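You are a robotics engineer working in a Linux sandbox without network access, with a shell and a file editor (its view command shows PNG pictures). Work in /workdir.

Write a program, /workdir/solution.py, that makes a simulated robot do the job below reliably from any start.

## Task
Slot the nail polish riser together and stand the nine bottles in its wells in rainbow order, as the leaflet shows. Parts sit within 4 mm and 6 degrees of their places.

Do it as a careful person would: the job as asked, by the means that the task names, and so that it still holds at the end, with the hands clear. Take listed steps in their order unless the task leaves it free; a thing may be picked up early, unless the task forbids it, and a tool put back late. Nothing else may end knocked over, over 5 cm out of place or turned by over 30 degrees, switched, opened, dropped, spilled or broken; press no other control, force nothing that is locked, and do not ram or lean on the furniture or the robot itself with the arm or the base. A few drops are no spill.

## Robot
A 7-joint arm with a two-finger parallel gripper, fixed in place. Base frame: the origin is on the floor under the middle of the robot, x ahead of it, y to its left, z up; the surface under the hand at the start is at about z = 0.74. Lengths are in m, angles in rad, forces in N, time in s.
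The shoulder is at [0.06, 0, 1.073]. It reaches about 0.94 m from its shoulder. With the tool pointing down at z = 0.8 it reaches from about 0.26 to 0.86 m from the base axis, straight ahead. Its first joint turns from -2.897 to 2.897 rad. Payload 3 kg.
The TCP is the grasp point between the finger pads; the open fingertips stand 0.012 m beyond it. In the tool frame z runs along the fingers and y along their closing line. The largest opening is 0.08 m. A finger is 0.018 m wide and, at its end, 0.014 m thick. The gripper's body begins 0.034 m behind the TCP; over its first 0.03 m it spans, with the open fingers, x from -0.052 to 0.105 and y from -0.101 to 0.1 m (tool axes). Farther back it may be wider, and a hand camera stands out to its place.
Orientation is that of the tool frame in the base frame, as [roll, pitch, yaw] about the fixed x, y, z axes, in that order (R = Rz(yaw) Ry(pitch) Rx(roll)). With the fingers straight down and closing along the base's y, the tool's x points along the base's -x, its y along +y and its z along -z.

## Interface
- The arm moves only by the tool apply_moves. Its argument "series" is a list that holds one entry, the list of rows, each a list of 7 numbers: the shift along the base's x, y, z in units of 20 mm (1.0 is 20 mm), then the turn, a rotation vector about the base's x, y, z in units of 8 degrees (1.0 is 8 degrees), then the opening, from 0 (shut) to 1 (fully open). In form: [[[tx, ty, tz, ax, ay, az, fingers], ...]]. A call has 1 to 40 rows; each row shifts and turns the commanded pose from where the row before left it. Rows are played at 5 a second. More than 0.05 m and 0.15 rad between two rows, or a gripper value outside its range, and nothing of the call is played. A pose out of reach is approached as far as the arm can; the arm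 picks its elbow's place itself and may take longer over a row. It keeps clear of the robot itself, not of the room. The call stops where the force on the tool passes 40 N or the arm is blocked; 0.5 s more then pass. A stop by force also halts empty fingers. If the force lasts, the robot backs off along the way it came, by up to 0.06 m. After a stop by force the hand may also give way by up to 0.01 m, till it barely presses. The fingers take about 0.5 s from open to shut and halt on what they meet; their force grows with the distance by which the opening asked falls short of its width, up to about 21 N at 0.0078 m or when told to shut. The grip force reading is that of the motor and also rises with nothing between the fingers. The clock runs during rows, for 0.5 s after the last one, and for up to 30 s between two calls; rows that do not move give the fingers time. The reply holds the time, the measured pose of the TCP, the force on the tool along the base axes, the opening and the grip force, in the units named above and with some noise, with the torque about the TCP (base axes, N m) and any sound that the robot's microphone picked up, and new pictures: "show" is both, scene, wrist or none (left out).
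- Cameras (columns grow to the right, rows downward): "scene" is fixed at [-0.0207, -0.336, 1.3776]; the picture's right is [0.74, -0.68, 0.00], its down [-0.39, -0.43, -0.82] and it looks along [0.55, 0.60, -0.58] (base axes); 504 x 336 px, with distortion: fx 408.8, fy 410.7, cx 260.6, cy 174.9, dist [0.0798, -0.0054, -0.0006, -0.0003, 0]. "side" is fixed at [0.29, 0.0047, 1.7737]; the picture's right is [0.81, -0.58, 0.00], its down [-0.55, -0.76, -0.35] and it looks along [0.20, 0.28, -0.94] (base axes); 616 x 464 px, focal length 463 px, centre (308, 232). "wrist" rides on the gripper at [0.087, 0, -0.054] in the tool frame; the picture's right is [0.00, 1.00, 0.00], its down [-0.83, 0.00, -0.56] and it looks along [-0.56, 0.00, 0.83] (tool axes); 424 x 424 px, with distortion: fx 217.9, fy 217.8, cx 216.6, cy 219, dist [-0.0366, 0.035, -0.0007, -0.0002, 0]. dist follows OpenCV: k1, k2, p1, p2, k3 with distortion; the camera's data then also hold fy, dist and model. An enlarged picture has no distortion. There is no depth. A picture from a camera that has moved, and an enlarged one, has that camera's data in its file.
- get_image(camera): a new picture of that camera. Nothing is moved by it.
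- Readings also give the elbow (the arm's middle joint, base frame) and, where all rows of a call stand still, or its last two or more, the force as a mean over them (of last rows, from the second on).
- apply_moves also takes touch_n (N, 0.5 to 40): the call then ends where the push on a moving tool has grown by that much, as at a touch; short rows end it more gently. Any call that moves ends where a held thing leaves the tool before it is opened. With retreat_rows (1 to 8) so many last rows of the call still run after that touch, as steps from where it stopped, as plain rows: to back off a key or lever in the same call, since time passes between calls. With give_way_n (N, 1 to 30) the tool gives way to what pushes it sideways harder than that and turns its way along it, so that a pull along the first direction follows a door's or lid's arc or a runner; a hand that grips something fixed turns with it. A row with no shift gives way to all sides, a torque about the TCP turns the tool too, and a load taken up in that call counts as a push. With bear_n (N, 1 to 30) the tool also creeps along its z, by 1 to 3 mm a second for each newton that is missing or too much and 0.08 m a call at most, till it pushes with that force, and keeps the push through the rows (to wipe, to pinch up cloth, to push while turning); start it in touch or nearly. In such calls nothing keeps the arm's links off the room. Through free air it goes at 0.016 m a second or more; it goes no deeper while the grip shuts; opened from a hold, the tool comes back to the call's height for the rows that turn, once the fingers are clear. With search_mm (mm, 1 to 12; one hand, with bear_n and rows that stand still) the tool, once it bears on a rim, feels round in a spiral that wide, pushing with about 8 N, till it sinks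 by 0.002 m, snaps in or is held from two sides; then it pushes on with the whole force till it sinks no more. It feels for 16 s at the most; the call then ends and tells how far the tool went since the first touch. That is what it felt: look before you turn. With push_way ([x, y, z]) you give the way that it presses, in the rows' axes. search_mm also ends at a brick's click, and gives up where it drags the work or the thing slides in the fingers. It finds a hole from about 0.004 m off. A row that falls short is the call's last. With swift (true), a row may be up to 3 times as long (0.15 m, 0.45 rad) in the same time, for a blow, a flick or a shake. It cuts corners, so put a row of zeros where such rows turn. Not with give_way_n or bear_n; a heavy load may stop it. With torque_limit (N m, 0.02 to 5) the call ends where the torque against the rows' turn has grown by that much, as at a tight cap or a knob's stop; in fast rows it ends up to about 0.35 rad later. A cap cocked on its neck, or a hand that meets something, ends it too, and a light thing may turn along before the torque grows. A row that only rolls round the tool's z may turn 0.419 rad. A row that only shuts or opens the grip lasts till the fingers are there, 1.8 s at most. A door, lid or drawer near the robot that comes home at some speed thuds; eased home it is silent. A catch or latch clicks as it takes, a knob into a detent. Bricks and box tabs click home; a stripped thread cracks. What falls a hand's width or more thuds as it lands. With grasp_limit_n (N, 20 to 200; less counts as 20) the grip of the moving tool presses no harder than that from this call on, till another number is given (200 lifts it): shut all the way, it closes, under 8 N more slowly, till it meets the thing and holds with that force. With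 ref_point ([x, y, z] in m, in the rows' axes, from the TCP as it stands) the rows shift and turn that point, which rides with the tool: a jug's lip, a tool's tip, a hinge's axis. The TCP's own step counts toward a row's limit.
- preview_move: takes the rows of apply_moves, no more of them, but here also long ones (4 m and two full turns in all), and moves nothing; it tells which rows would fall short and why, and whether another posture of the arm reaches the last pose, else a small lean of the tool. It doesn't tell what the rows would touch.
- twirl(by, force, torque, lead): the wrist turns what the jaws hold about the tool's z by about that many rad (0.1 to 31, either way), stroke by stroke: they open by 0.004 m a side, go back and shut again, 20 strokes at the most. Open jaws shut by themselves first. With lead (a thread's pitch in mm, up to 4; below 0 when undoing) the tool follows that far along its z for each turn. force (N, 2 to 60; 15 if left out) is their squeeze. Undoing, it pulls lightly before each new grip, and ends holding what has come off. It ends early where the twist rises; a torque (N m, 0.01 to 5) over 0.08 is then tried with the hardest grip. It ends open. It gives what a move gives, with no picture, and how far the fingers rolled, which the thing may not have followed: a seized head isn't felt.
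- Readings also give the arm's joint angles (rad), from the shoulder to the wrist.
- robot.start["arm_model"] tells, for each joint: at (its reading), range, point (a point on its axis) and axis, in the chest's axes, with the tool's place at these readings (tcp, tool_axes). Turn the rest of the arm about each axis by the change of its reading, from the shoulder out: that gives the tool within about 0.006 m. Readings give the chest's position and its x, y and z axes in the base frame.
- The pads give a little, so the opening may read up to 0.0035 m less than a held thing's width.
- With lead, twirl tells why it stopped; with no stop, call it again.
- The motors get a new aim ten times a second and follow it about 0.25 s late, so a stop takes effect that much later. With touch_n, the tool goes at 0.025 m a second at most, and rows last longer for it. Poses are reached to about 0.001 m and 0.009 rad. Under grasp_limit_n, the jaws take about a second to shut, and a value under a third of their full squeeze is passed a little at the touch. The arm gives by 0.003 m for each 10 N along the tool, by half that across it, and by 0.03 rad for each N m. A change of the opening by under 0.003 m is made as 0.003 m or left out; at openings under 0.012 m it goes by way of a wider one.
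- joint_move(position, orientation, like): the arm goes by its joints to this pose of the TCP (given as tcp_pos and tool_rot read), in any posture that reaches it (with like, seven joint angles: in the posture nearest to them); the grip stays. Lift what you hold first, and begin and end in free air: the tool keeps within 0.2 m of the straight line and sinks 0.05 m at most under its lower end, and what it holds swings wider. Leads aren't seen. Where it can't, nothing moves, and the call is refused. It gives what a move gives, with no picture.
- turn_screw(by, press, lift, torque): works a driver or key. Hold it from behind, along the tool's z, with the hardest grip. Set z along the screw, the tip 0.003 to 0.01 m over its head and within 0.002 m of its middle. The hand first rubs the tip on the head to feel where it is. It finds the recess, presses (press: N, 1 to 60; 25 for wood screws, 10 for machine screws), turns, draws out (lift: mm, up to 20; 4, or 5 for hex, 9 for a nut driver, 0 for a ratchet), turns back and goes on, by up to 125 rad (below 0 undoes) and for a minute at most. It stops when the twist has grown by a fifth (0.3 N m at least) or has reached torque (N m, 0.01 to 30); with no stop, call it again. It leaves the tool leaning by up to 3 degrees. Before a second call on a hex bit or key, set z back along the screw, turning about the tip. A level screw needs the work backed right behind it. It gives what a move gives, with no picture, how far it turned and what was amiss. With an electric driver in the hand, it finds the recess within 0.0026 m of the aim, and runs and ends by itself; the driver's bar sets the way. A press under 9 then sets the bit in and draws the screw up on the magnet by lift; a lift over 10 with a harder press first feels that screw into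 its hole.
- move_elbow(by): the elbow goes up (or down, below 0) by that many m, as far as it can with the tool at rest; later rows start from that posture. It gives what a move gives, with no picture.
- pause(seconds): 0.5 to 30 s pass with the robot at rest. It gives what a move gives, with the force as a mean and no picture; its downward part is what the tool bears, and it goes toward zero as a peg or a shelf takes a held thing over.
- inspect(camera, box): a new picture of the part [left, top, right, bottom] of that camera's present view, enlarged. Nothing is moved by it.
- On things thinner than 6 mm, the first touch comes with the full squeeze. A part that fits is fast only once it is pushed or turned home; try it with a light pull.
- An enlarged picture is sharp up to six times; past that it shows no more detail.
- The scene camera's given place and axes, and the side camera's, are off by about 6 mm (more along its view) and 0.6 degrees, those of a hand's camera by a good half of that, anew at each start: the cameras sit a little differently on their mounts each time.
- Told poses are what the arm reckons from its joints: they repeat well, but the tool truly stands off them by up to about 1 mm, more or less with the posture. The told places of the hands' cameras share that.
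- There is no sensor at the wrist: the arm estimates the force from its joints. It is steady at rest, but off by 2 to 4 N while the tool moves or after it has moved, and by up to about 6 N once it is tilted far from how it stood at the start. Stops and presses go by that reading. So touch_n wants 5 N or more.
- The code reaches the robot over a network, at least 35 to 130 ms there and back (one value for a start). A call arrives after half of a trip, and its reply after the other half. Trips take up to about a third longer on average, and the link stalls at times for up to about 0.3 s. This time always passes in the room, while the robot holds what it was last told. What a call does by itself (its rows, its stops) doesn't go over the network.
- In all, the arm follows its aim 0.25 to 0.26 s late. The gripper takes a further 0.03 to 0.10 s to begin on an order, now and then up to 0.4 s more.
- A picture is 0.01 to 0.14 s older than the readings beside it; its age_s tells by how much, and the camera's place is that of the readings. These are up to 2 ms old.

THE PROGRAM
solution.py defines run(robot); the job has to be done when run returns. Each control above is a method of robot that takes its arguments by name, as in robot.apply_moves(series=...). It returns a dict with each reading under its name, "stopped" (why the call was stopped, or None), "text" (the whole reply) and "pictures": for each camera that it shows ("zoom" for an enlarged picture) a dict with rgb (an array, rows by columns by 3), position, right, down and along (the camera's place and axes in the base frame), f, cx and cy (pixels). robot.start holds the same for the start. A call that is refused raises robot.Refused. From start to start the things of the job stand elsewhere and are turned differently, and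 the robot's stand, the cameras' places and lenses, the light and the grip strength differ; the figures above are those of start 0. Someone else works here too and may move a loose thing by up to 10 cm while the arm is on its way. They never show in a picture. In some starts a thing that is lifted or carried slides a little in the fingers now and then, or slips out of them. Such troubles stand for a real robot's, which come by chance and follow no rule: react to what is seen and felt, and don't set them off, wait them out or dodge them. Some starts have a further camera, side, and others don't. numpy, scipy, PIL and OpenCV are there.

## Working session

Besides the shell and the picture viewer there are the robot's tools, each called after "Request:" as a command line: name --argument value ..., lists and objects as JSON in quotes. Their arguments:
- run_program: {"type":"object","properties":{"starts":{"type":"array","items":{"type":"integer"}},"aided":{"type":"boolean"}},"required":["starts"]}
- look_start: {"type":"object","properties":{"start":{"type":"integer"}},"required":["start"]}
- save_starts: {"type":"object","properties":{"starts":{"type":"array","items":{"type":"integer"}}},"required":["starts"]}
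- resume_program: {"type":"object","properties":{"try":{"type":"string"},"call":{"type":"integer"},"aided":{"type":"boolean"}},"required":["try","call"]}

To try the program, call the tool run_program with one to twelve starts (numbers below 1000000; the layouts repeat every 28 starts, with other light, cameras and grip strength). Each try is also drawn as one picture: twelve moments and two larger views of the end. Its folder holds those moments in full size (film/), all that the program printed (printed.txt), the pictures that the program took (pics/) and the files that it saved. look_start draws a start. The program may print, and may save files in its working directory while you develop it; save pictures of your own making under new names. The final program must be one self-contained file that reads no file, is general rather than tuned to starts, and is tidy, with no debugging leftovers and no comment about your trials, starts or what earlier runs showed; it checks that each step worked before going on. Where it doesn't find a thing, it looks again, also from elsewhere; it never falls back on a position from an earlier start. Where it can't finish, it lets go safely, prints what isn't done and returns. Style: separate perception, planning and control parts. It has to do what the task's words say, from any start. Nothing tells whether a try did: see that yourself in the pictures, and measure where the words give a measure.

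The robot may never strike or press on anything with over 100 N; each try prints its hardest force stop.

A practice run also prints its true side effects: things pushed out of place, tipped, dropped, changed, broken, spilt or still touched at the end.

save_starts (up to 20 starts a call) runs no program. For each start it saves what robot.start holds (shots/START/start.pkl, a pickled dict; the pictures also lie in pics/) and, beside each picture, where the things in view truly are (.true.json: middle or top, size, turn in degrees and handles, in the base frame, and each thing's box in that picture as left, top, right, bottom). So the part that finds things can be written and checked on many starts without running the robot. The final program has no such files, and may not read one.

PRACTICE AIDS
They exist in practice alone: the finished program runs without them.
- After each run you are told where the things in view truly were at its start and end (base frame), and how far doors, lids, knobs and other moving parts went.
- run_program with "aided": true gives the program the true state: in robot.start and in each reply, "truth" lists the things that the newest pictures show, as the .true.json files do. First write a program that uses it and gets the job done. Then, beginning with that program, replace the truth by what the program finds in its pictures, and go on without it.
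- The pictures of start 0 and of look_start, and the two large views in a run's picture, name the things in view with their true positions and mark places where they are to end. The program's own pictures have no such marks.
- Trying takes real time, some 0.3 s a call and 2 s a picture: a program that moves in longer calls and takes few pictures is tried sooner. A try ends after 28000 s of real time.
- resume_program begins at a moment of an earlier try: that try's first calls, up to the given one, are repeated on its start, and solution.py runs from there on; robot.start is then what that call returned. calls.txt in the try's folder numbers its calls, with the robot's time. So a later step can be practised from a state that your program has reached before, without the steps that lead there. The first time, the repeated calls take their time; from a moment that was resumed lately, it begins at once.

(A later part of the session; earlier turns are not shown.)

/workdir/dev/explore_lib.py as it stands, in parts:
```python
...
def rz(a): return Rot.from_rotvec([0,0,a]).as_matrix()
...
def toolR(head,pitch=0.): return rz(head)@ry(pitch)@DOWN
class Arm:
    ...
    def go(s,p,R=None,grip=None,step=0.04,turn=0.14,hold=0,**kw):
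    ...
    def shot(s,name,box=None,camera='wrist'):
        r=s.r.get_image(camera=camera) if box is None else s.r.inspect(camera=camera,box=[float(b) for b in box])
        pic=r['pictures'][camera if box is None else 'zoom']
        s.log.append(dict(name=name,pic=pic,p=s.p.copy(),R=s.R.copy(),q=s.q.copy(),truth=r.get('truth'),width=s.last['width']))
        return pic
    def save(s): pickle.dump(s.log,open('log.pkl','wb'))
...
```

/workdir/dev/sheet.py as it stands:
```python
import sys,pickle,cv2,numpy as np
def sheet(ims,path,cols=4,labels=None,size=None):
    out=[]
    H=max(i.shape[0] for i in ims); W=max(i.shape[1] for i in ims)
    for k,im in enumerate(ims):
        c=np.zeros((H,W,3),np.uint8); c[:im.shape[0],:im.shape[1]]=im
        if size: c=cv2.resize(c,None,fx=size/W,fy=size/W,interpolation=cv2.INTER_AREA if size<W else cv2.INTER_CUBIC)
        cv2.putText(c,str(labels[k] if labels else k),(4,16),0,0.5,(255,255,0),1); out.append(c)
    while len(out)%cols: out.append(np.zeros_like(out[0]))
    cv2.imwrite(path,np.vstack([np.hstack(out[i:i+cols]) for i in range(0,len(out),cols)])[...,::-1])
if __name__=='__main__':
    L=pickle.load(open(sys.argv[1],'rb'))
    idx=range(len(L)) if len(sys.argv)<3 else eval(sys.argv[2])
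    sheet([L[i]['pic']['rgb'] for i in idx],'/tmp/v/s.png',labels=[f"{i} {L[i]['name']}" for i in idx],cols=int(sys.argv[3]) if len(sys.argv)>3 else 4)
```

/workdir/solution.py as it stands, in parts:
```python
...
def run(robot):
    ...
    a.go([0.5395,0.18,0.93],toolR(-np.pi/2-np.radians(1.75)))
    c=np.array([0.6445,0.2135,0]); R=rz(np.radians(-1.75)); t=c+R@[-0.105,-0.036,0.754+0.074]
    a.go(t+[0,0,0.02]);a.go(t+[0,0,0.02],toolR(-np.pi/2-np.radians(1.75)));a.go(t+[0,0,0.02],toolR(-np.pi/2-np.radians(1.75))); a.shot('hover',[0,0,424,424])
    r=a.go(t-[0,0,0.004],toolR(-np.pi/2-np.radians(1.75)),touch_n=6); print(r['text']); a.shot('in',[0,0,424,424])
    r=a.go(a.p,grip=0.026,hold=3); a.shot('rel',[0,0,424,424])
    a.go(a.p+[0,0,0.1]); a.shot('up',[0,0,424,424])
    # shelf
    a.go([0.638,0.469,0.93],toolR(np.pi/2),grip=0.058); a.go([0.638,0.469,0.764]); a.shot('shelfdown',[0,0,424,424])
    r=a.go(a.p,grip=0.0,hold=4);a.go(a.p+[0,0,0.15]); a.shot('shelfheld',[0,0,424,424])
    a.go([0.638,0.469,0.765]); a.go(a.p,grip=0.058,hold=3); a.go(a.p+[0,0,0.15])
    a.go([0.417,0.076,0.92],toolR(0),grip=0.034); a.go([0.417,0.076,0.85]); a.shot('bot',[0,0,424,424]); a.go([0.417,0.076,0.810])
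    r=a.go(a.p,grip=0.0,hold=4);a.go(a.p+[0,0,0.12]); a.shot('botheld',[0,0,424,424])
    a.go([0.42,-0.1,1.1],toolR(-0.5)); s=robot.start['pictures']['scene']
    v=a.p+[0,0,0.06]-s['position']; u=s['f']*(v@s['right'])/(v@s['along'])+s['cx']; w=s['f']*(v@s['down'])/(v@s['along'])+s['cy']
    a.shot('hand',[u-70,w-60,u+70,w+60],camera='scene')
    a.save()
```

```bash
cd /workdir; f=runs/006_start1/printed.txt; head -36 $f | cut -c1-130; grep -E "BODY" $f; sed -n '/BODY 0.06 0.05/,$p' $f | grep -vE "^(chest|elbow|joint)" | head -48 | cut -c1-170; python3 dev/sheet.py runs/006_start1/log.pkl "[0,1,2,3,5,6,7,8,11,12,13]" 4
```

```text
go [0.55 0.1  0.95] err mm [ 0.3 -0.6 -0.1] rot [-0.0006  0.0041  0.0006] F [-1.6, 1.1, -0.3] w 0.0801 0.1 q [ 0.464  0.038 -0.264
rel [0, 0, 0] (0, 0, 0) -> [-0.4  0.4 -0.1] [-2.6 -1.1 -3. ] [-1.4, 0.8, -0.7] None
rel [0, 0, 0] (0, 0, 0) -> [0. 0. 0.] [0. 0. 0.] [-1.4, 0.8, -0.7] None
go [0.55 0.1  0.95] err mm [-0.2 -0.1  0.7] rot [ 0.0052 -0.0003  0.0056] F [-1.7, 1.0, -0.9] w 0.0801 0.2 q [ 0.463  0.033 -0.264
go [0.55 0.1  0.95] err mm [-0.2 -0.1 -0.4] rot [-0.0065 -0.0056 -0.0024] F [-0.2, 0.3, -0.3] w 0.0801 0.1 q [ 0.466  0.033 -0.264
go [0.55 0.1  0.95] err mm [ 0.2 -0.1 -0.3] rot [ 0.0052 -0.0003 -0.0024] F [-0.4, 1.0, -0.6] w 0.0801 0.1 q [ 0.463  0.035 -0.264
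go [0.55 0.1  0.95] err mm [0.1 0.2 0.4] rot [0.0006 0.0015 0.0026] F [0.1, 0.6, -0.6] w 0.0801 0.0 q [ 0.464  0.035 -0.262  2.368
rel [0.3, 0, 0] (0, 0, 0) -> [ 0.  -0.3 -0.2] [0. 0. 0.] [0.2, 0.8, -0.6] None
rel [0.3, 0, 0] (0, 0, 0) -> [0. 0. 0.] [0. 0. 0.] [0.2, 0.8, -0.5] None
rel [0.3, 0, 0] (0, 0, 0) -> [1.1 0.5 0.2] [0. 0. 0.] [-0.4, 0.7, -0.5] None
rel [0.3, 0, 0] (0, 0, 0) -> [-0.1 -0.2  0. ] [0. 0. 0.] [-0.3, 0.6, -0.7] None
rel [-0.3, 0, 0] (0, 0, 0) -> [ 0.   0.  -0.1] [0. 0. 0.] [-0.2, 0.5, -0.7] None
rel [-0.3, 0, 0] (0, 0, 0) -> [0. 0. 0.] [0. 0. 0.] [-0.2, 0.5, -0.5] None
rel [-0.3, 0, 0] (0, 0, 0) -> [0. 0. 0.] [0. 0. 0.] [-0.3, 0.6, -0.5] None
rel [-0.3, 0, 0] (0, 0, 0) -> [-1.2  0.4  0.1] [0. 0. 0.] [0.2, 0.4, -1.0] None
rel [0, 0.5, 0] (0, 0, 0) -> [ 0.1 -0.1  0.1] [0. 0. 0.] [0.2, 0.3, -1.0] None
rel [0, 0.5, 0] (0, 0, 0) -> [ 0.5  1.  -0.3] [0. 0. 0.] [-0.2, 0.2, -0.6] None
rel [0, -0.5, 0] (0, 0, 0) -> [-0.7 -1.2  0.2] [0. 0. 0.] [-0.2, 0.5, 0.0] None
rel [0, -0.5, 0] (0, 0, 0) -> [0.1 0.2 0. ] [0. 0. 0.] [-0.2, 0.7, -0.1] None
rel [0, 0, -1] (0, 0, 0) -> [ 0.   0.3 -1.1] [0.7 1.9 0. ] [-0.2, 0.7, 0.3] None
rel [0, 0, -1] (0, 0, 0) -> [ 0.1 -0.1 -1.1] [-0.7 -1.9 -0. ] [-0.1, 0.6, 0.1] None
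rel [0, 0, -2] (0, 0, 0) -> [ 0.  -0.3 -2.1] [0. 0. 0.] [0.0, 0.9, 0.3] None
rel [0, 0, -5] (0, 0, 0) -> [ 0.1  0.2 -4.8] [0. 0. 0.] [-1.1, 1.2, -0.6] None
rel [0, 0, -10] (0, 0, 0) -> [ 0.6 -0.1 -9.8] [0. 0. 0.] [-1.3, 1.6, -0.6] None
rel [0, 0, 10] (0, 0, 0) -> [-0.7 -0.1 10.2] [0. 0. 0.] [0.4, 0.8, -0.9] None
rel [0, 0, 0] [0, 0, 3] -> [-0.1  0.  -0.3] [0. 0. 0.] [0.3, 0.8, -0.7] None
rel [0, 0, 0] [0, 0, 3] -> [0.  0.1 0. ] [-0. -0.  9.] [0.5, 0.8, -0.1] None
rel [0, 0, 0] [0, 0, 3] -> [ 0.  -0.1  0. ] [0. 0. 0.] [0.4, 0.8, -0.1] None
rel [0, 0, 0] [0, 0, -3] -> [0. 0. 0.] [0. 0. 0.] [0.4, 0.9, -0.1] None
rel [0, 0, 0] [0, 0, -3] -> [0. 0. 0.] [ 0.  0. -9.] [0.6, 0.6, 0.1] None
rel [0, 0, 0] [0, 0, -3] -> [0. 0. 0.] [0. 0. 0.] [0.5, 0.7, 0.2] None
rel [0, 0, 0] [3, 0, 0] -> [0. 0. 0.] [0. 0. 0.] [0.5, 0.4, 0.0] None
rel [0, 0, 0] [3, 0, 0] -> [0. 0. 0.] [0. 0. 0.] [0.6, 0.6, 0.2] None
rel [0, 0, 0] [-3, 0, 0] -> [0. 0. 0.] [0. 0. 0.] [0.8, 0.6, -0.1] None
rel [0, 0, 0] [-3, 0, 0] -> [0. 0. 0.] [0. 0. 0.] [0.5, 0.7, 0.0] None
go [ 0.667 -0.25   0.95 ] err mm [-0.5 -0.3 -0.1] rot [ 0.      0.0036 -0.0032] F [-0.8, 0.9, 0.4] w 0.018 0.0 q [-0.04   0.485 -0
BODY 0 0.018 tab top above tcp 0.0771 None
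BODY 0 0.024 tab top above tcp 0.0786 None
BODY 0 0.03 tab top above tcp 0.0457 stopped in row 2: the force on the tool changed by as much as was asked; the commanded pose now lies on the row's line, as far along as the tool got
BODY 0 0.036 tab top above tcp 0.0454 stopped in row 2: the force on the tool changed by as much as was asked; the commanded pose now lies on the row's line, as far along as the tool got
BODY 0 0.042 tab top above tcp 0.0454 stopped in row 2: the force on the tool changed by as much as was asked; the commanded pose now lies on the row's line, as far along as the tool got
BODY 0 0.05 tab top above tcp 0.0456 stopped in row 2: the force on the tool changed by as much as was asked; the commanded pose now lies on the row's line, as far along as the tool got
BODY 0.06 0.018 tab top above tcp 0.0771 None
BODY 0.06 0.024 tab top above tcp 0.077 None
BODY 0.06 0.03 tab top above tcp 0.0772 None
BODY 0.06 0.036 tab top above tcp 0.0779 None
BODY 0.06 0.042 tab top above tcp 0.0777 None
BODY 0.06 0.05 tab top above tcp 0.0786 None
BODY 0.06 0.05 tab top above tcp 0.0786 None
go [ 0.7264 -0.2726  0.85  ] err mm [-0.2  0.3 -0.1] rot [0. 0. 0.] F [-0.1, -0.3, -1.2] w 0.018 0.1 q [-0.166  0.815 -0.283  1.461  0.26   0.904 -2.098] t 98.8
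clock: 97.7
tcp_pos: [0.7264, -0.2726, 0.7744]
tool_rot: [3.14, -0.002, -1.571]
wrist_force: [0.2, 1.3, 1.3]
moment: [0.11, 0.25, -0.18]
width: 0.018
grasp_force: 0.0
go [ 0.667 -0.25   0.95 ] err mm [ 0.4 -0.6 -0.3] rot [-0.002  -0.0016 -0.0002] F [1.0, 1.0, -2.5] w 0.018 0.0 q [-0.105  0.473 -0.325  1.761  0.18   0.935 -2.073] t 100.
go [ 0.653  -0.2195  0.9   ] err mm [0.7 0.3 1.3] rot [-0.0056 -0.003  -0.0046] F [-0.3, 0.1, -0.9] w 0.0261 0.0 q [ 0.169  0.532 -0.567  1.885  0.377  0.826 -0.588] t 10
go [ 0.653  -0.2195  0.827 ] err mm [ 0.  -1.1  0.6] rot [ 0.002 -0.002  0.003] F [0.9, 0.7, 0.4] w 0.0261 0.1 q [ 0.124  0.672 -0.506  1.878  0.476  0.709 -0.654] t 104.
go [ 0.653  -0.2206  0.8276] err mm [-0.3  0.3 -1.1] rot [0. 0. 0.] F [0.4, 0.7, -0.1] w 0.0081 35.2 q [ 0.126  0.67  -0.506  1.88   0.478  0.707 -0.656] t 106.2
clock: 106.2
tcp_pos: [0.6527, -0.2203, 0.8265]
tool_rot: [-3.138, 0.005, 3.14]
wrist_force: [0.4, 0.7, -0.1]
mean force: [0.49, 0.65, 0.05]
moment: [0.1, 0.26, -0.29]
width: 0.0081
grasp_force: 35.2
go [ 0.6527 -0.2203  0.9465] err mm [-0.6  0.6  0.7] rot [-0.001  0.001 -0.   ] F [0.3, 0.2, -1.8] w 0.0081 35.6 q [ 0.194  0.456 -0.602  1.873  0.319  0.906 -0.559] t 10
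go [0.5395 0.18   0.93  ] err mm [-0.4 -0.1  0. ] rot [0.0031 0.0025 0.0078] F [0.0, -0.5, -1.4] w 0.0081 36.5 q [ 0.99   0.127 -0.63   2.34   0.124  0.703  1.864] t 111.
go [0.5384 0.1807 0.848 ] err mm [ 1.05  0.08 -0.7 ] rot [-0.0031 -0.0041 -0.007 ] F [-0.3, 0.4, -1.2] w 0.0081 35.9 q [ 0.974  0.351 -0.579  2.344  0.377  0.531  1.695] 
go [0.5384 0.1807 0.848 ] err mm [-0.15  0.18  0.5 ] rot [-0.     -0.0016  0.0007] F [-0.1, 0.7, -1.1] w 0.0081 36.2 q [ 0.977  0.344 -0.583  2.347  0.372  0.532  1.7  ] 
go [0.5384 0.1807 0.848 ] err mm [-0.05  0.28  0.5 ] rot [-0.     -0.0016  0.0007] F [-0.3, 0.6, -1.4] w 0.0081 36.6 q [ 0.977  0.344 -0.581  2.347  0.372  0.532  1.7  ] 
STOP stopped in row 1: the force on the tool changed by as much as was asked; the commanded pose now lies on the row's line, as far along as the tool got
go [0.5384 0.1807 0.824 ] err mm [-0.05 -0.02  3.9 ] rot [-0.002  -0.0015 -0.0003] F [-0.3, 1.0, 1.1] w 0.0081 35.9 q [ 0.946  0.398 -0.539  2.339  0.426  0.496  1.665] t
clock: 115.9
tcp_pos: [0.5384, 0.1807, 0.8279]
tool_rot: [3.14, 0.002, 1.54]
wrist_force: [-0.3, 1.0, 1.1]
moment: [0.02, 0.22, -0.24]
width: 0.0081
grasp_force: 35.9
stopped in row 1: the force on the tool changed by as much as was asked; the commanded pose now lies on the row's line, as far along as the tool got
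go [0.5384 0.1807 0.8279] err mm [-0.2 -0.7  0.3] rot [ 0.0023  0.0091 -0.001 ] F [0.6, -0.5, 0.3] w 0.0261 0.0 q [ 0.939  0.396 -0.538  2.335  0.428  0.506  1.658] t 117
go [0.5382 0.18   0.9282] err mm [-0.3 -0.2 -0.1] rot [ 0.0019 -0.0041 -0.    ] F [0.7, -1.2, -0.8] w 0.0261 0.1 q [ 1.052  0.136 -0.689  2.344  0.14   0.7    1.862] t 11
go [0.638 0.469 0.93 ] err mm [ -73.7 -215.6   -1.4] rot [ 1.8000e-03 -8.0000e-04  2.3158e+00] F [-0.4, 1.1, 0.0] w 0.0579 0.1 q [ 1.691  1.723 -1.782  2.039  1.614  1.82
go [0.638 0.469 0.764] err mm [ -70.7 -208.9  158. ] rot [ 0.0071 -0.0003  0.009 ] F [-0.3, 0.1, -1.3] w 0.0579 0.1 q [ 1.698  1.686 -1.749  2.025  1.604  1.784  2.075] t
go [0.5673 0.2601 0.922 ] err mm [ 0.  -0.1 -0.1] rot [-0.0007 -0.0007 -0.    ] F [-0.2, 0.2, -1.4] w 0.0 28.5 q [ 1.698  1.686 -1.749  2.026  1.606  1.784  2.075] t 126.
go [0.5673 0.26   1.0719] err mm [-0.2  0.2  0.3] rot [0. 0. 0.] F [0.0, 1.2, -1.8] w 0.0 28.3 q [ 1.595  1.543 -2.004  1.871  1.414  1.976  2.075] t 127.8
go [0.638 0.469 0.765] err mm [ -68.  -201.5  294. ] rot [0.0007 0.0007 0.009 ] F [-0.6, 1.0, -0.8] w 0.0 28.2 q [ 1.527  1.7   -2.082  1.866  1.559  2.1    2.072] t 129.
go [0.57   0.2675 1.059 ] err mm [-0.6  0.6  0.4] rot [0. 0. 0.] F [-0.8, 0.9, -0.3] w 0.0579 0.0 q [ 1.529  1.698 -2.082  1.868  1.557  2.1    2.072] t 130.8
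go [0.5694 0.2681 1.2094] err mm [ -0.9  -2.  -56.8] rot [-0.0057 -0.0013  0.007 ] F [-0.3, 0.3, -0.2] w 0.0579 0.0 q [ 1.288  1.724 -2.382  1.696  1.665  2.391  2.072] t
go [0.417 0.076 0.92 ] err mm [-0.4 -0.6 -0.3] rot [-0.0036 -0.005   0.0036] F [0.5, 0.3, 0.7] w 0.0339 0.1 q [ 2.023  1.377 -1.738  2.702  1.337  1.459 -0.686] t 136.2
go [0.417 0.076 0.85 ] err mm [ 0.  -0.5  0.1] rot [-0.001   0.002  -0.0052] F [-0.4, 1.3, -0.4] w 0.0339 0.3 q [ 1.984  1.377 -1.517  2.704  1.534  1.367 -0.71 ] t 137.2
go [0.417 0.076 0.81 ] err mm [0.9 0.2 0.1] rot [0. 0. 0.] F [-0.2, 0.1, 0.0] w 0.0339 0.2 q [ 1.948  1.382 -1.389  2.684  1.648  1.314 -0.726] t 138.4
```

View /tmp/v/s.png

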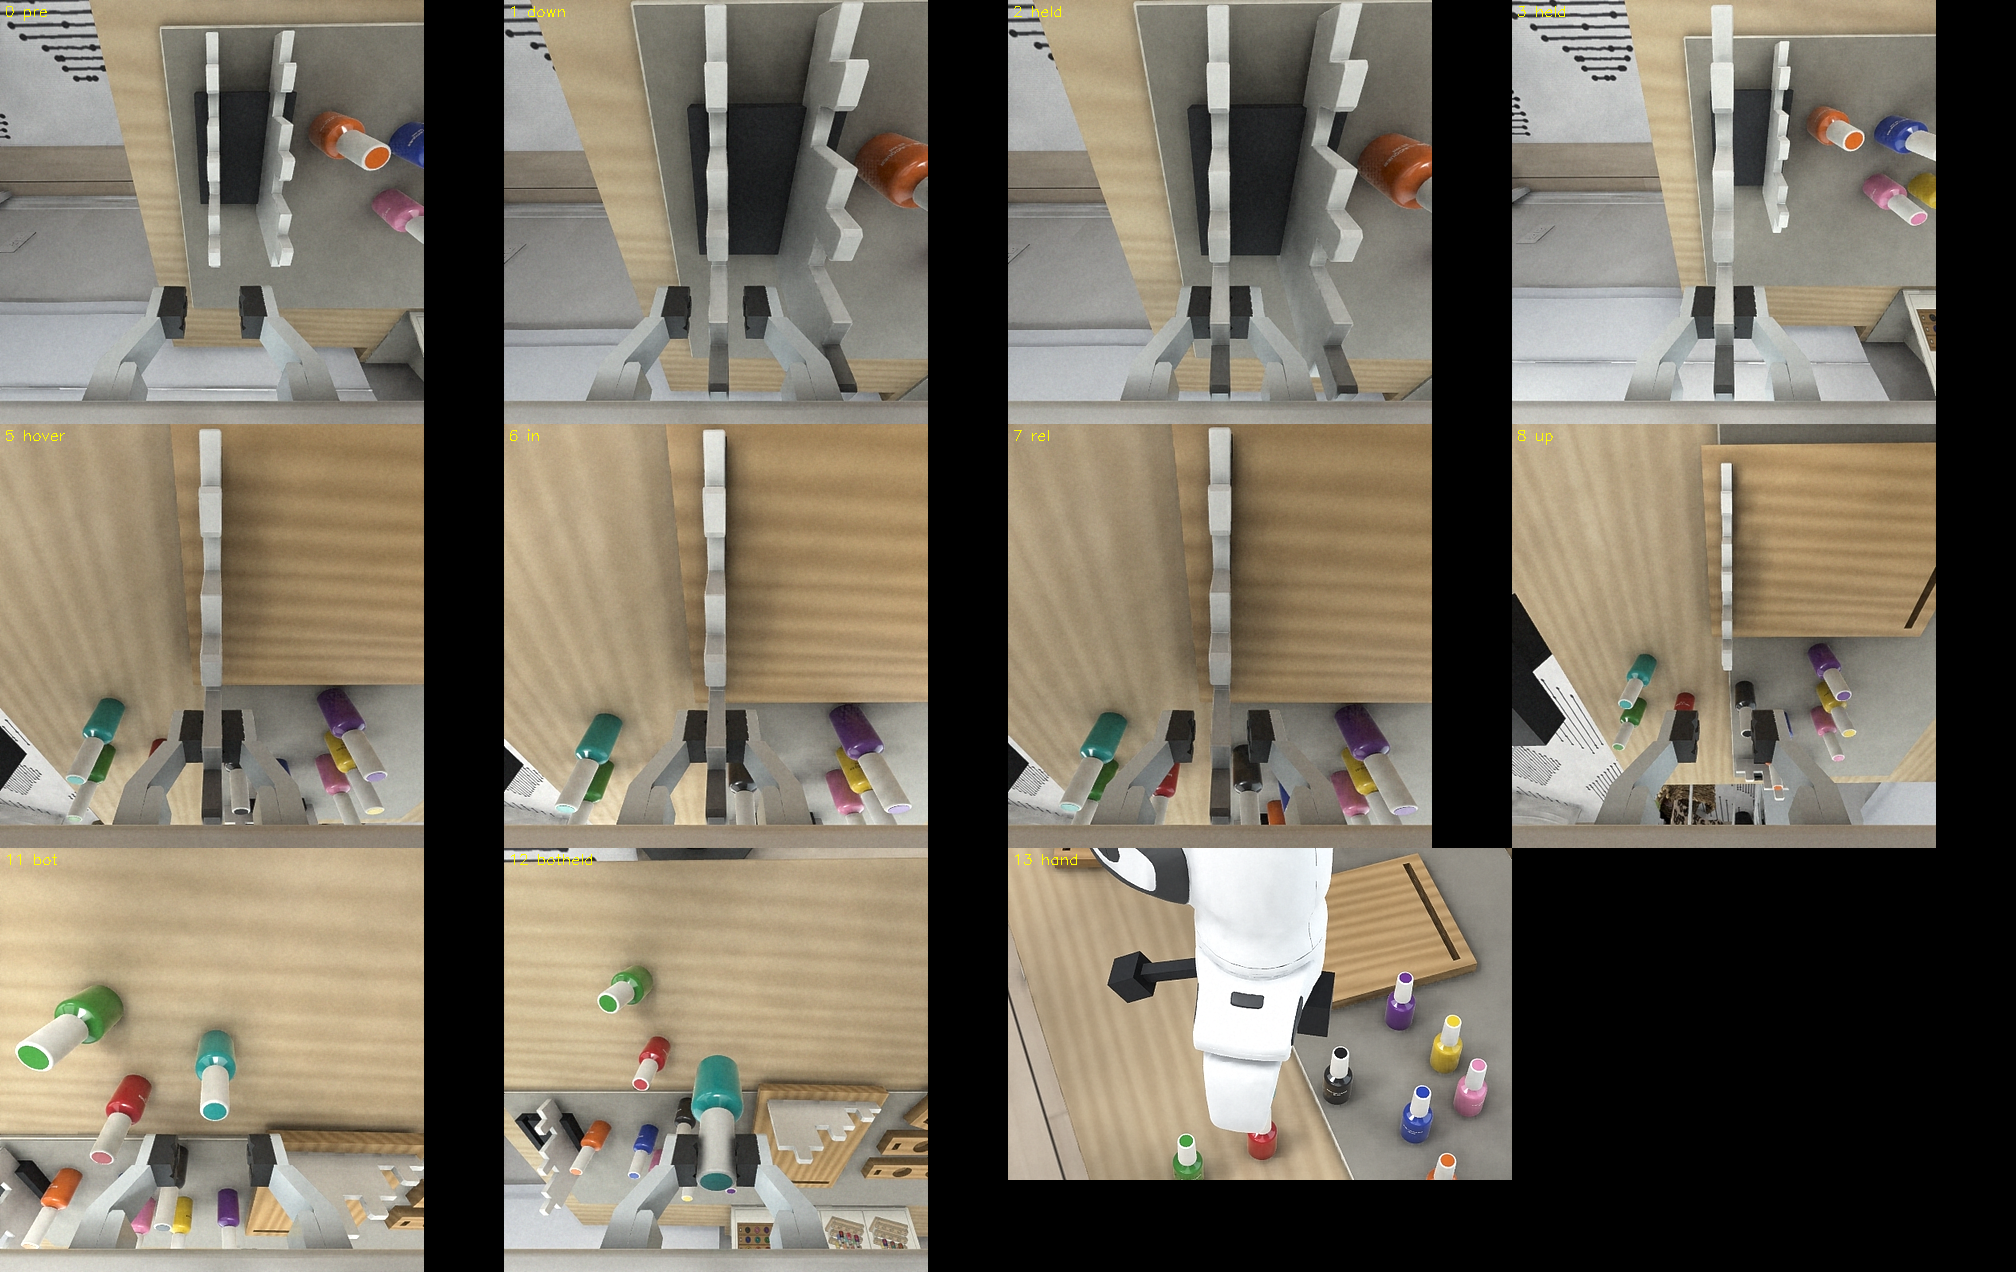

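```bash
cd /workdir; cat dev/explore_lib.py > solution.py; cat >> solution.py <<'E'
def run(robot):
    a=Arm(robot)
    import builtins
    quiet=lambda *x,**k:None
    g=globals(); g['print']=quiet; P=builtins.print
    def go2(p,R=None,**k):
        a.go(p,R,**k); return a.go(p,R,**k)
    def turn(p,h0,h1):
        for t in np.linspace(0,1,3)[1:]: a.go(a.p+(np.array(p)-a.p)*t,toolR(h0+(h1-h0)*t))
    yaw=np.radians(-1.75); c=np.array([0.6445,0.2135,0]); R=rz(yaw); H=np.pi/2+yaw
    for k,(y,sx) in enumerate([(-0.2195,-1),(-0.1715,1)]):
        turn([0.653,y,0.95],0 if k==0 else H,0)
        go2([0.653,y,0.90],toolR(0),grip=0.026); go2([0.653,y,0.827],toolR(0)); a.go(a.p,grip=0.0,hold=4); g0=a.p.copy()
        a.go(a.p+[0,0,0.12]); t=c+R@[sx*0.105,g0[0]-0.6167,g0[2]+0.001]
        turn(t+[0,0,0.1],0,H)
        offs=[(0,0),(1,0),(-1,0),(1.7,0),(-1.7,0),(0,1),(0,-1),(0,2),(0,-2),(0,0)] if k==0 else [(0,0)]
        for o in offs:
            d=R@[o[0]*1e-3,o[1]*1e-3,0]
            go2(t+d+[0,0,0.013],toolR(H)); e0=R.T@(a.p-t)*1e3; w=Rot.from_matrix(a.R@toolR(H).T).as_rotvec()
            r=a.go(t+d-[0,0,0.003],toolR(H),touch_n=8); e=R.T@(a.p-t)*1e3
            P('panel',o,'before',e0.round(1),(w*1e3).round(1),'after',e.round(1),r['wrist_force'],r['moment'],bool(r['stopped']))
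            if o!=offs[-1] or (k==0 and o is offs[0]) or (k==0 and offs.index(o)==0 and not hasattr(a,'once')):
                a.once=True; a.go(a.p*[1,1,0]+[0,0,t[2]+0.016])
        a.go(a.p,grip=0.026,hold=3); a.go(a.p+[0,0,0.12]); a.shot('p',[0,0,424,424])
    # shelf
    go2([0.6378,0.4693,0.93],toolR(np.pi/2),grip=0.058); go2([0.6378,0.4693,0.764],toolR(np.pi/2)); a.go(a.p,grip=0.0,hold=4); g0=a.p.copy(); a.go(a.p+[0,0,0.17]); a.shot('shelfheld',[0,0,424,424])
    t=c+R@[g0[1]-0.4693,-0.05,0.754+0.024+g0[2]-0.748]; turn(t+[0,0,0.12],np.pi/2,yaw); a.shot('s',[0,0,424,424])
    offs=[(0,0),(1,0),(-1,0),(2,0),(-2,0),(0,1),(0,-1),(0,2),(0,-2),(0,0.01)]
    for o in offs:
        d=R@[o[0]*1e-3,o[1]*1e-3,0]
        go2(t+d+[0,0,0.019],toolR(yaw)); e0=R.T@(a.p-t)*1e3; w=Rot.from_matrix(a.R@toolR(yaw).T).as_rotvec()
        if o==(0,0): a.shot('s',[0,0,424,424])
        r=a.go(t+d-[0,0,0.003],toolR(yaw),touch_n=8); e=R.T@(a.p-t)*1e3
        P('shelf',o,'before',e0.round(1),(w*1e3).round(1),'after',e.round(1),r['wrist_force'],r['moment'],bool(r['stopped']))
        if o!=offs[-1]: a.go(a.p*[1,1,0]+[0,0,t[2]+0.021])
    a.go(a.p,grip=0.056,hold=3); a.go(a.p+[0,0,0.15]); a.shot('s',[0,0,424,424])
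    go2([0.4168,0.0762,0.93],toolR(0),grip=0.034); go2([0.4168,0.0762,0.808]); a.go(a.p,grip=0.0,hold=4); g0=a.p.copy(); a.go(a.p+[0,0,0.13])
    t=c+R@[0,-0.05,0.754+0.024+0.006+g0[2]-0.740]; turn(t+[0,0,0.08],0,H)
    offs=[(0,0),(1,0),(-1,0),(2,0),(-2,0),(3,0),(-3,0),(0,2),(0,-2),(0,0.01)]
    for o in offs:
        d=R@[o[0]*1e-3,o[1]*1e-3,0]
        go2(t+d+[0,0,0.014],toolR(H)); e0=R.T@(a.p-t)*1e3; w=Rot.from_matrix(a.R@toolR(H).T).as_rotvec()
        if o==(0,0): a.shot('b',[0,0,424,424])
        r=a.go(t+d-[0,0,0.005],toolR(H),touch_n=6); e=R.T@(a.p-t)*1e3
        P('bottle',o,'before',e0.round(1),(w*1e3).round(1),'after',e.round(1),r['wrist_force'],r['moment'],bool(r['stopped']))
        if o!=offs[-1]: a.go(a.p*[1,1,0]+[0,0,t[2]+0.016])
    a.go(a.p,grip=0.034,hold=3); a.go(a.p+[0,0,0.1]); a.shot('b',[0,0,424,424])
    a.save()
E
```

```text
(no output)
```

Request:
run_program --starts '[1]' --aided true

```text
start 1: the program ran to its end; ended at 195 s after 173 calls; force stops 0; side effects: none; picture: runs/007_start1/film.png
truly, at the start (base frame, m): riser base middle [0.645, 0.214, 0.756], turned 178.0 degrees; stepped side panel middle [0.617, -0.171, 0.803], turned -90.0 degrees; stepped side panel middle [0.617, -0.219, 0.803], turned -90.0 degrees; riser shelf middle [0.478, 0.421, 0.753], turned -20.0 degrees; riser shelf middle [0.638, 0.47, 0.756], turned -90.0 degrees; riser shelf middle [0.715, 0.47, 0.756], turned -90.0 degrees; polish bottle middle [0.463, -0.003, 0.779], turned 178.0 degrees; polish bottle middle [0.608, -0.119, 0.787], turned -58.0 degrees; polish bottle middle [0.682, 0.025, 0.787], turned -164.0 degrees; polish bottle middle [0.381, -0.011, 0.779], turned -2.0 degrees; polish bottle middle [0.417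, 0.076, 0.779], turned 13.0 degrees; polish bottle middle [0.617, -0.042, 0.787], turned -45.0 degrees; polish bottle middle [0.658, 0.092, 0.787], turned 92.0 degrees; polish bottle middle [0.683, -0.032, 0.787], turned 21.0 degrees; polish bottle middle [0.558, 0.028, 0.787], turned -26.0 degrees; beige felt board middle [0.71, 0.19, 0.744], turned -90.0 degrees
truly, at the end (base frame, m): riser base middle [0.645, 0.214, 0.756], turned 179.0 degrees; stepped side panel middle [0.75, 0.211, 0.804], turned -1.0 degrees; stepped side panel middle [0.54, 0.216, 0.804], turned -1.0 degrees; riser shelf middle [0.478, 0.421, 0.753], turned -20.0 degrees; riser shelf middle [0.644, 0.164, 0.786], turned 179.0 degrees; riser shelf middle [0.715, 0.47, 0.756], turned -90.0 degrees; polish bottle middle [0.463, -0.003, 0.779], turned 178.0 degrees; polish bottle middle [0.608, -0.119, 0.787], turned -58.0 degrees; polish bottle middle [0.682, 0.025, 0.787], turned -164.0 degrees; polish bottle middle [0.381, -0.011, 0.779], turned -2.0 degrees; polish bottle middle [0.643, 0.163, 0.823], turned 100.0 degrees; polish bottle middle [0.617, -0.042, 0.787], turned -45.0 degrees; polish bottle middle [0.658, 0.092, 0.787], turned 92.0 degrees; polish bottle middle [0.683, -0.032, 0.787], turned 21.0 degrees; polish bottle middle [0.558, 0.028, 0.787], turned -26.0 degrees; beige felt board middle [0.71, 0.19, 0.744], turned -90.0 degrees
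(0, 0) before [-0.3  0.5 14.1] [-0.  -1.6 -0.7] after [-0.4  0.3 -0.2] [-1.1, 1.3, -0.3] [-0.01, 0.06, 0.01] True
shelf (0, 0) before [ 0.2 -0.1 19. ] [0.5 4.  0.9] after [ 0.2 -0.4  0. ] [-0.6, 0.4, 0.2] [0.19, 0.49, -0.28] True
shelf (1, 0) before [ 0.6  0.7 18.4] [ 1.6 -0.   1. ] after [0.9 0.3 0.2] [-0.9, 1.2, -0.8] [0.17, 0.12, -0.13] True
shelf (-1, 0) before [-1.  -1.  18.9] [1.7 5.  2.9] after [-0.9  0.4 -0.1] [-0.9, 0.2, 3.2] [0.11, 0.44, -0.16] False
shelf (2, 0) before [ 1.7 -0.2 18.7] [ 1.7  2.9 -6.1] after [ 2.6  0.3 16. ] [-1.0, -0.1, 1.5] [0.14, -0.16, -0.06] True
shelf (-2, 0) before [-2.6 -0.2 19.2] [ 0.5 -3.   3. ] after [-1.5  0.1  0.3] [0.9, 1.0, 1.0] [0.0, 0.39, 0.0] True
shelf (0, 1) before [-1.   1.5 19.1] [-3.7 -3.9  4.9] after [1.  0.3 0. ] [-2.2, -1.8, 4.5] [-0.07, 0.11, 0.04] False
shelf (0, -1) before [-0.1 -0.9 18.8] [-6.5  2.2 -5. ] after [ 0.1 -0.6 -0.1] [-1.2, 0.7, -0.1] [0.11, 0.27, -0.29] True
shelf (0, 2) before [ 0.2  2.2 19.1] [ 1.6 -0.   4. ] after [ 0.8  1.8 14.8] [-0.3, -1.2, 2.1] [-0.1, 0.35, -0.05] True
shelf (0, -2) before [ 0.8 -2.2 19.1] [-3.7 -4.9  2.9] after [ 0.1 -1.5 -0.1] [-0.7, 0.8, 4.4] [-0.1, 0.43, -0.06] False
shelf (0, 0.01) before [ 0.2 -0.  18.6] [-0.4  0.   3. ] after [0.3 0.4 0.1] [-0.4, 1.0, 0.5] [0.11, 0.19, -0.19] True
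bottle (0, 0) before [-0.1  0.3 13.5] [-4.9  3.7  0.3] after [ 0.2  0.2 -0.4] [0.6, -0.3, 1.1] [0.14, 0.32, -0.1] True
bottle (1, 0) before [ 1.1 -0.3 13.5] [ 4.1  1.5 -7.7] after [ 0.8  0.2 -0.4] [1.0, 0.9, -0.1] [0.0, 0.46, -0.1] True
bottle (-1, 0) before [-0.4  0.5 13.5] [-4.   1.7  1.3] after [-1.1 -0.1 -0.3] [-0.3, 0.2, -0.8] [0.04, 0.14, -0.08] True
bottle (2, 0) before [ 2.6  0.4 14.5] [3.  0.5 0.3] after [ 1.2  0.3 -0.3] [0.3, 1.7, 0.8] [0.06, 0.36, -0.03] True
bottle (-2, 0) before [-2.  -0.3 13.3] [ 4.  -0.7  1.3] after [-2.  -0.4  9.4] [0.0, -0.2, 0.7] [0.05, 0.2, -0.16] True
bottle (3, 0) before [ 3.   0.8 14.7] [ 4.  -0.7  0.3] after [2.6 0.3 7.8] [-0.7, 1.0, -0.3] [0.23, 0.35, 0.02] True
bottle (-3, 0) before [-2.9  0.6 13.6] [-2.9  4.7  1.3] after [-3.5 -0.9  9.4] [-1.1, 0.4, 1.8] [0.06, -0.02, -0.12] True
bottle (0, 2) before [-0.9  1.8 13.6] [-4.9  4.7  0.3] after [-0.6  1.6  9.3] [0.8, -0.2, -0.1] [0.21, 0.24, -0.16] True
bottle (0, -2) before [-0.  -1.8 13.8] [ 1.8 -5.7  0.3] after [ 0.3 -2.2  9.5] [-0.7, 0.3, 0.8] [0.23, 0.21, -0.12] True
bottle (0, 0.01) before [ 0.1 -0.1 14.5] [ 1.7 -7.7 -7.7] after [ 0.6  0.3 -0.5] [0.2, 1.3, -0.4] [0.07, 0.12, -0.12] True
```

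```bash
cd /workdir; grep panel runs/007_start1/printed.txt; python3 dev/sheet.py runs/007_start1/log.pkl "range(8)" 4
```

```text
panel (0, 0) before [-0.1  0.7 13. ] [-1.9  3.7 -2.7] after [ 0.5 -0.2 -0.1] [-0.7, 1.0, 0.8] [0.06, 0.23, -0.08] True
panel (1, 0) before [ 1.1 -0.7 13.5] [ 1.9 -1.7 -4.7] after [ 1.1 -0.1  0.1] [-1.6, 1.3, 0.8] [0.06, 0.16, -0.29] True
panel (-1, 0) before [-0.9  0.1 13.4] [ 4.   0.3 -4.7] after [ 0.2 -0.2  0. ] [0.0, 0.6, 1.0] [0.24, 0.25, -0.09] True
panel (1.7, 0) before [ 2.2  0.7 12.9] [-3.  -1.5  2.3] after [2.3 0.2 9.7] [-0.2, 1.3, -0.7] [0.09, 0.04, -0.15] True
panel (-1.7, 0) before [-1.  -0.1 13.6] [0.1 3.6 6.3] after [-1.3 -0.3 -0.4] [-0.7, 0.1, 1.6] [0.14, 0.02, -0.04] True
panel (0, 1) before [-0.6  1.7 13.3] [ 7.  -1.8  2.3] after [-0.5  1.2  9.1] [-0.9, -0.4, -0.3] [0.26, 0.08, -0.18] True
panel (0, -1) before [ 0.2 -0.9 12.7] [-4.  -1.5  4.3] after [-0.3 -0.3 -0.7] [0.0, 0.2, 0.8] [0.19, 0.15, 0.1] True
panel (0, 2) before [-0.6  2.4 13. ] [-2.1 -3.5 -2.7] after [-0.2  2.5  9.2] [0.8, -0.2, -0.7] [0.25, 0.22, -0.12] True
panel (0, -2) before [-0.5 -2.4 13. ] [-9.   0.7 -2.7] after [ 0.1 -1.  -0.8] [-0.6, 0.1, 0.1] [0.05, 0.28, -0.1] True
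panel (0, 0) before [-0.6 -0.6 13.2] [ 4.  -1.7  1.3] after [ 0.   0.3 -0.7] [-1.8, 0.8, -0.5] [0.11, 0.05, -0.08] True
panel (0, 0) before [-0.3  0.5 14.1] [-0.  -1.6 -0.7] after [-0.4  0.3 -0.2] [-1.1, 1.3, -0.3] [-0.01, 0.06, 0.01] True
```

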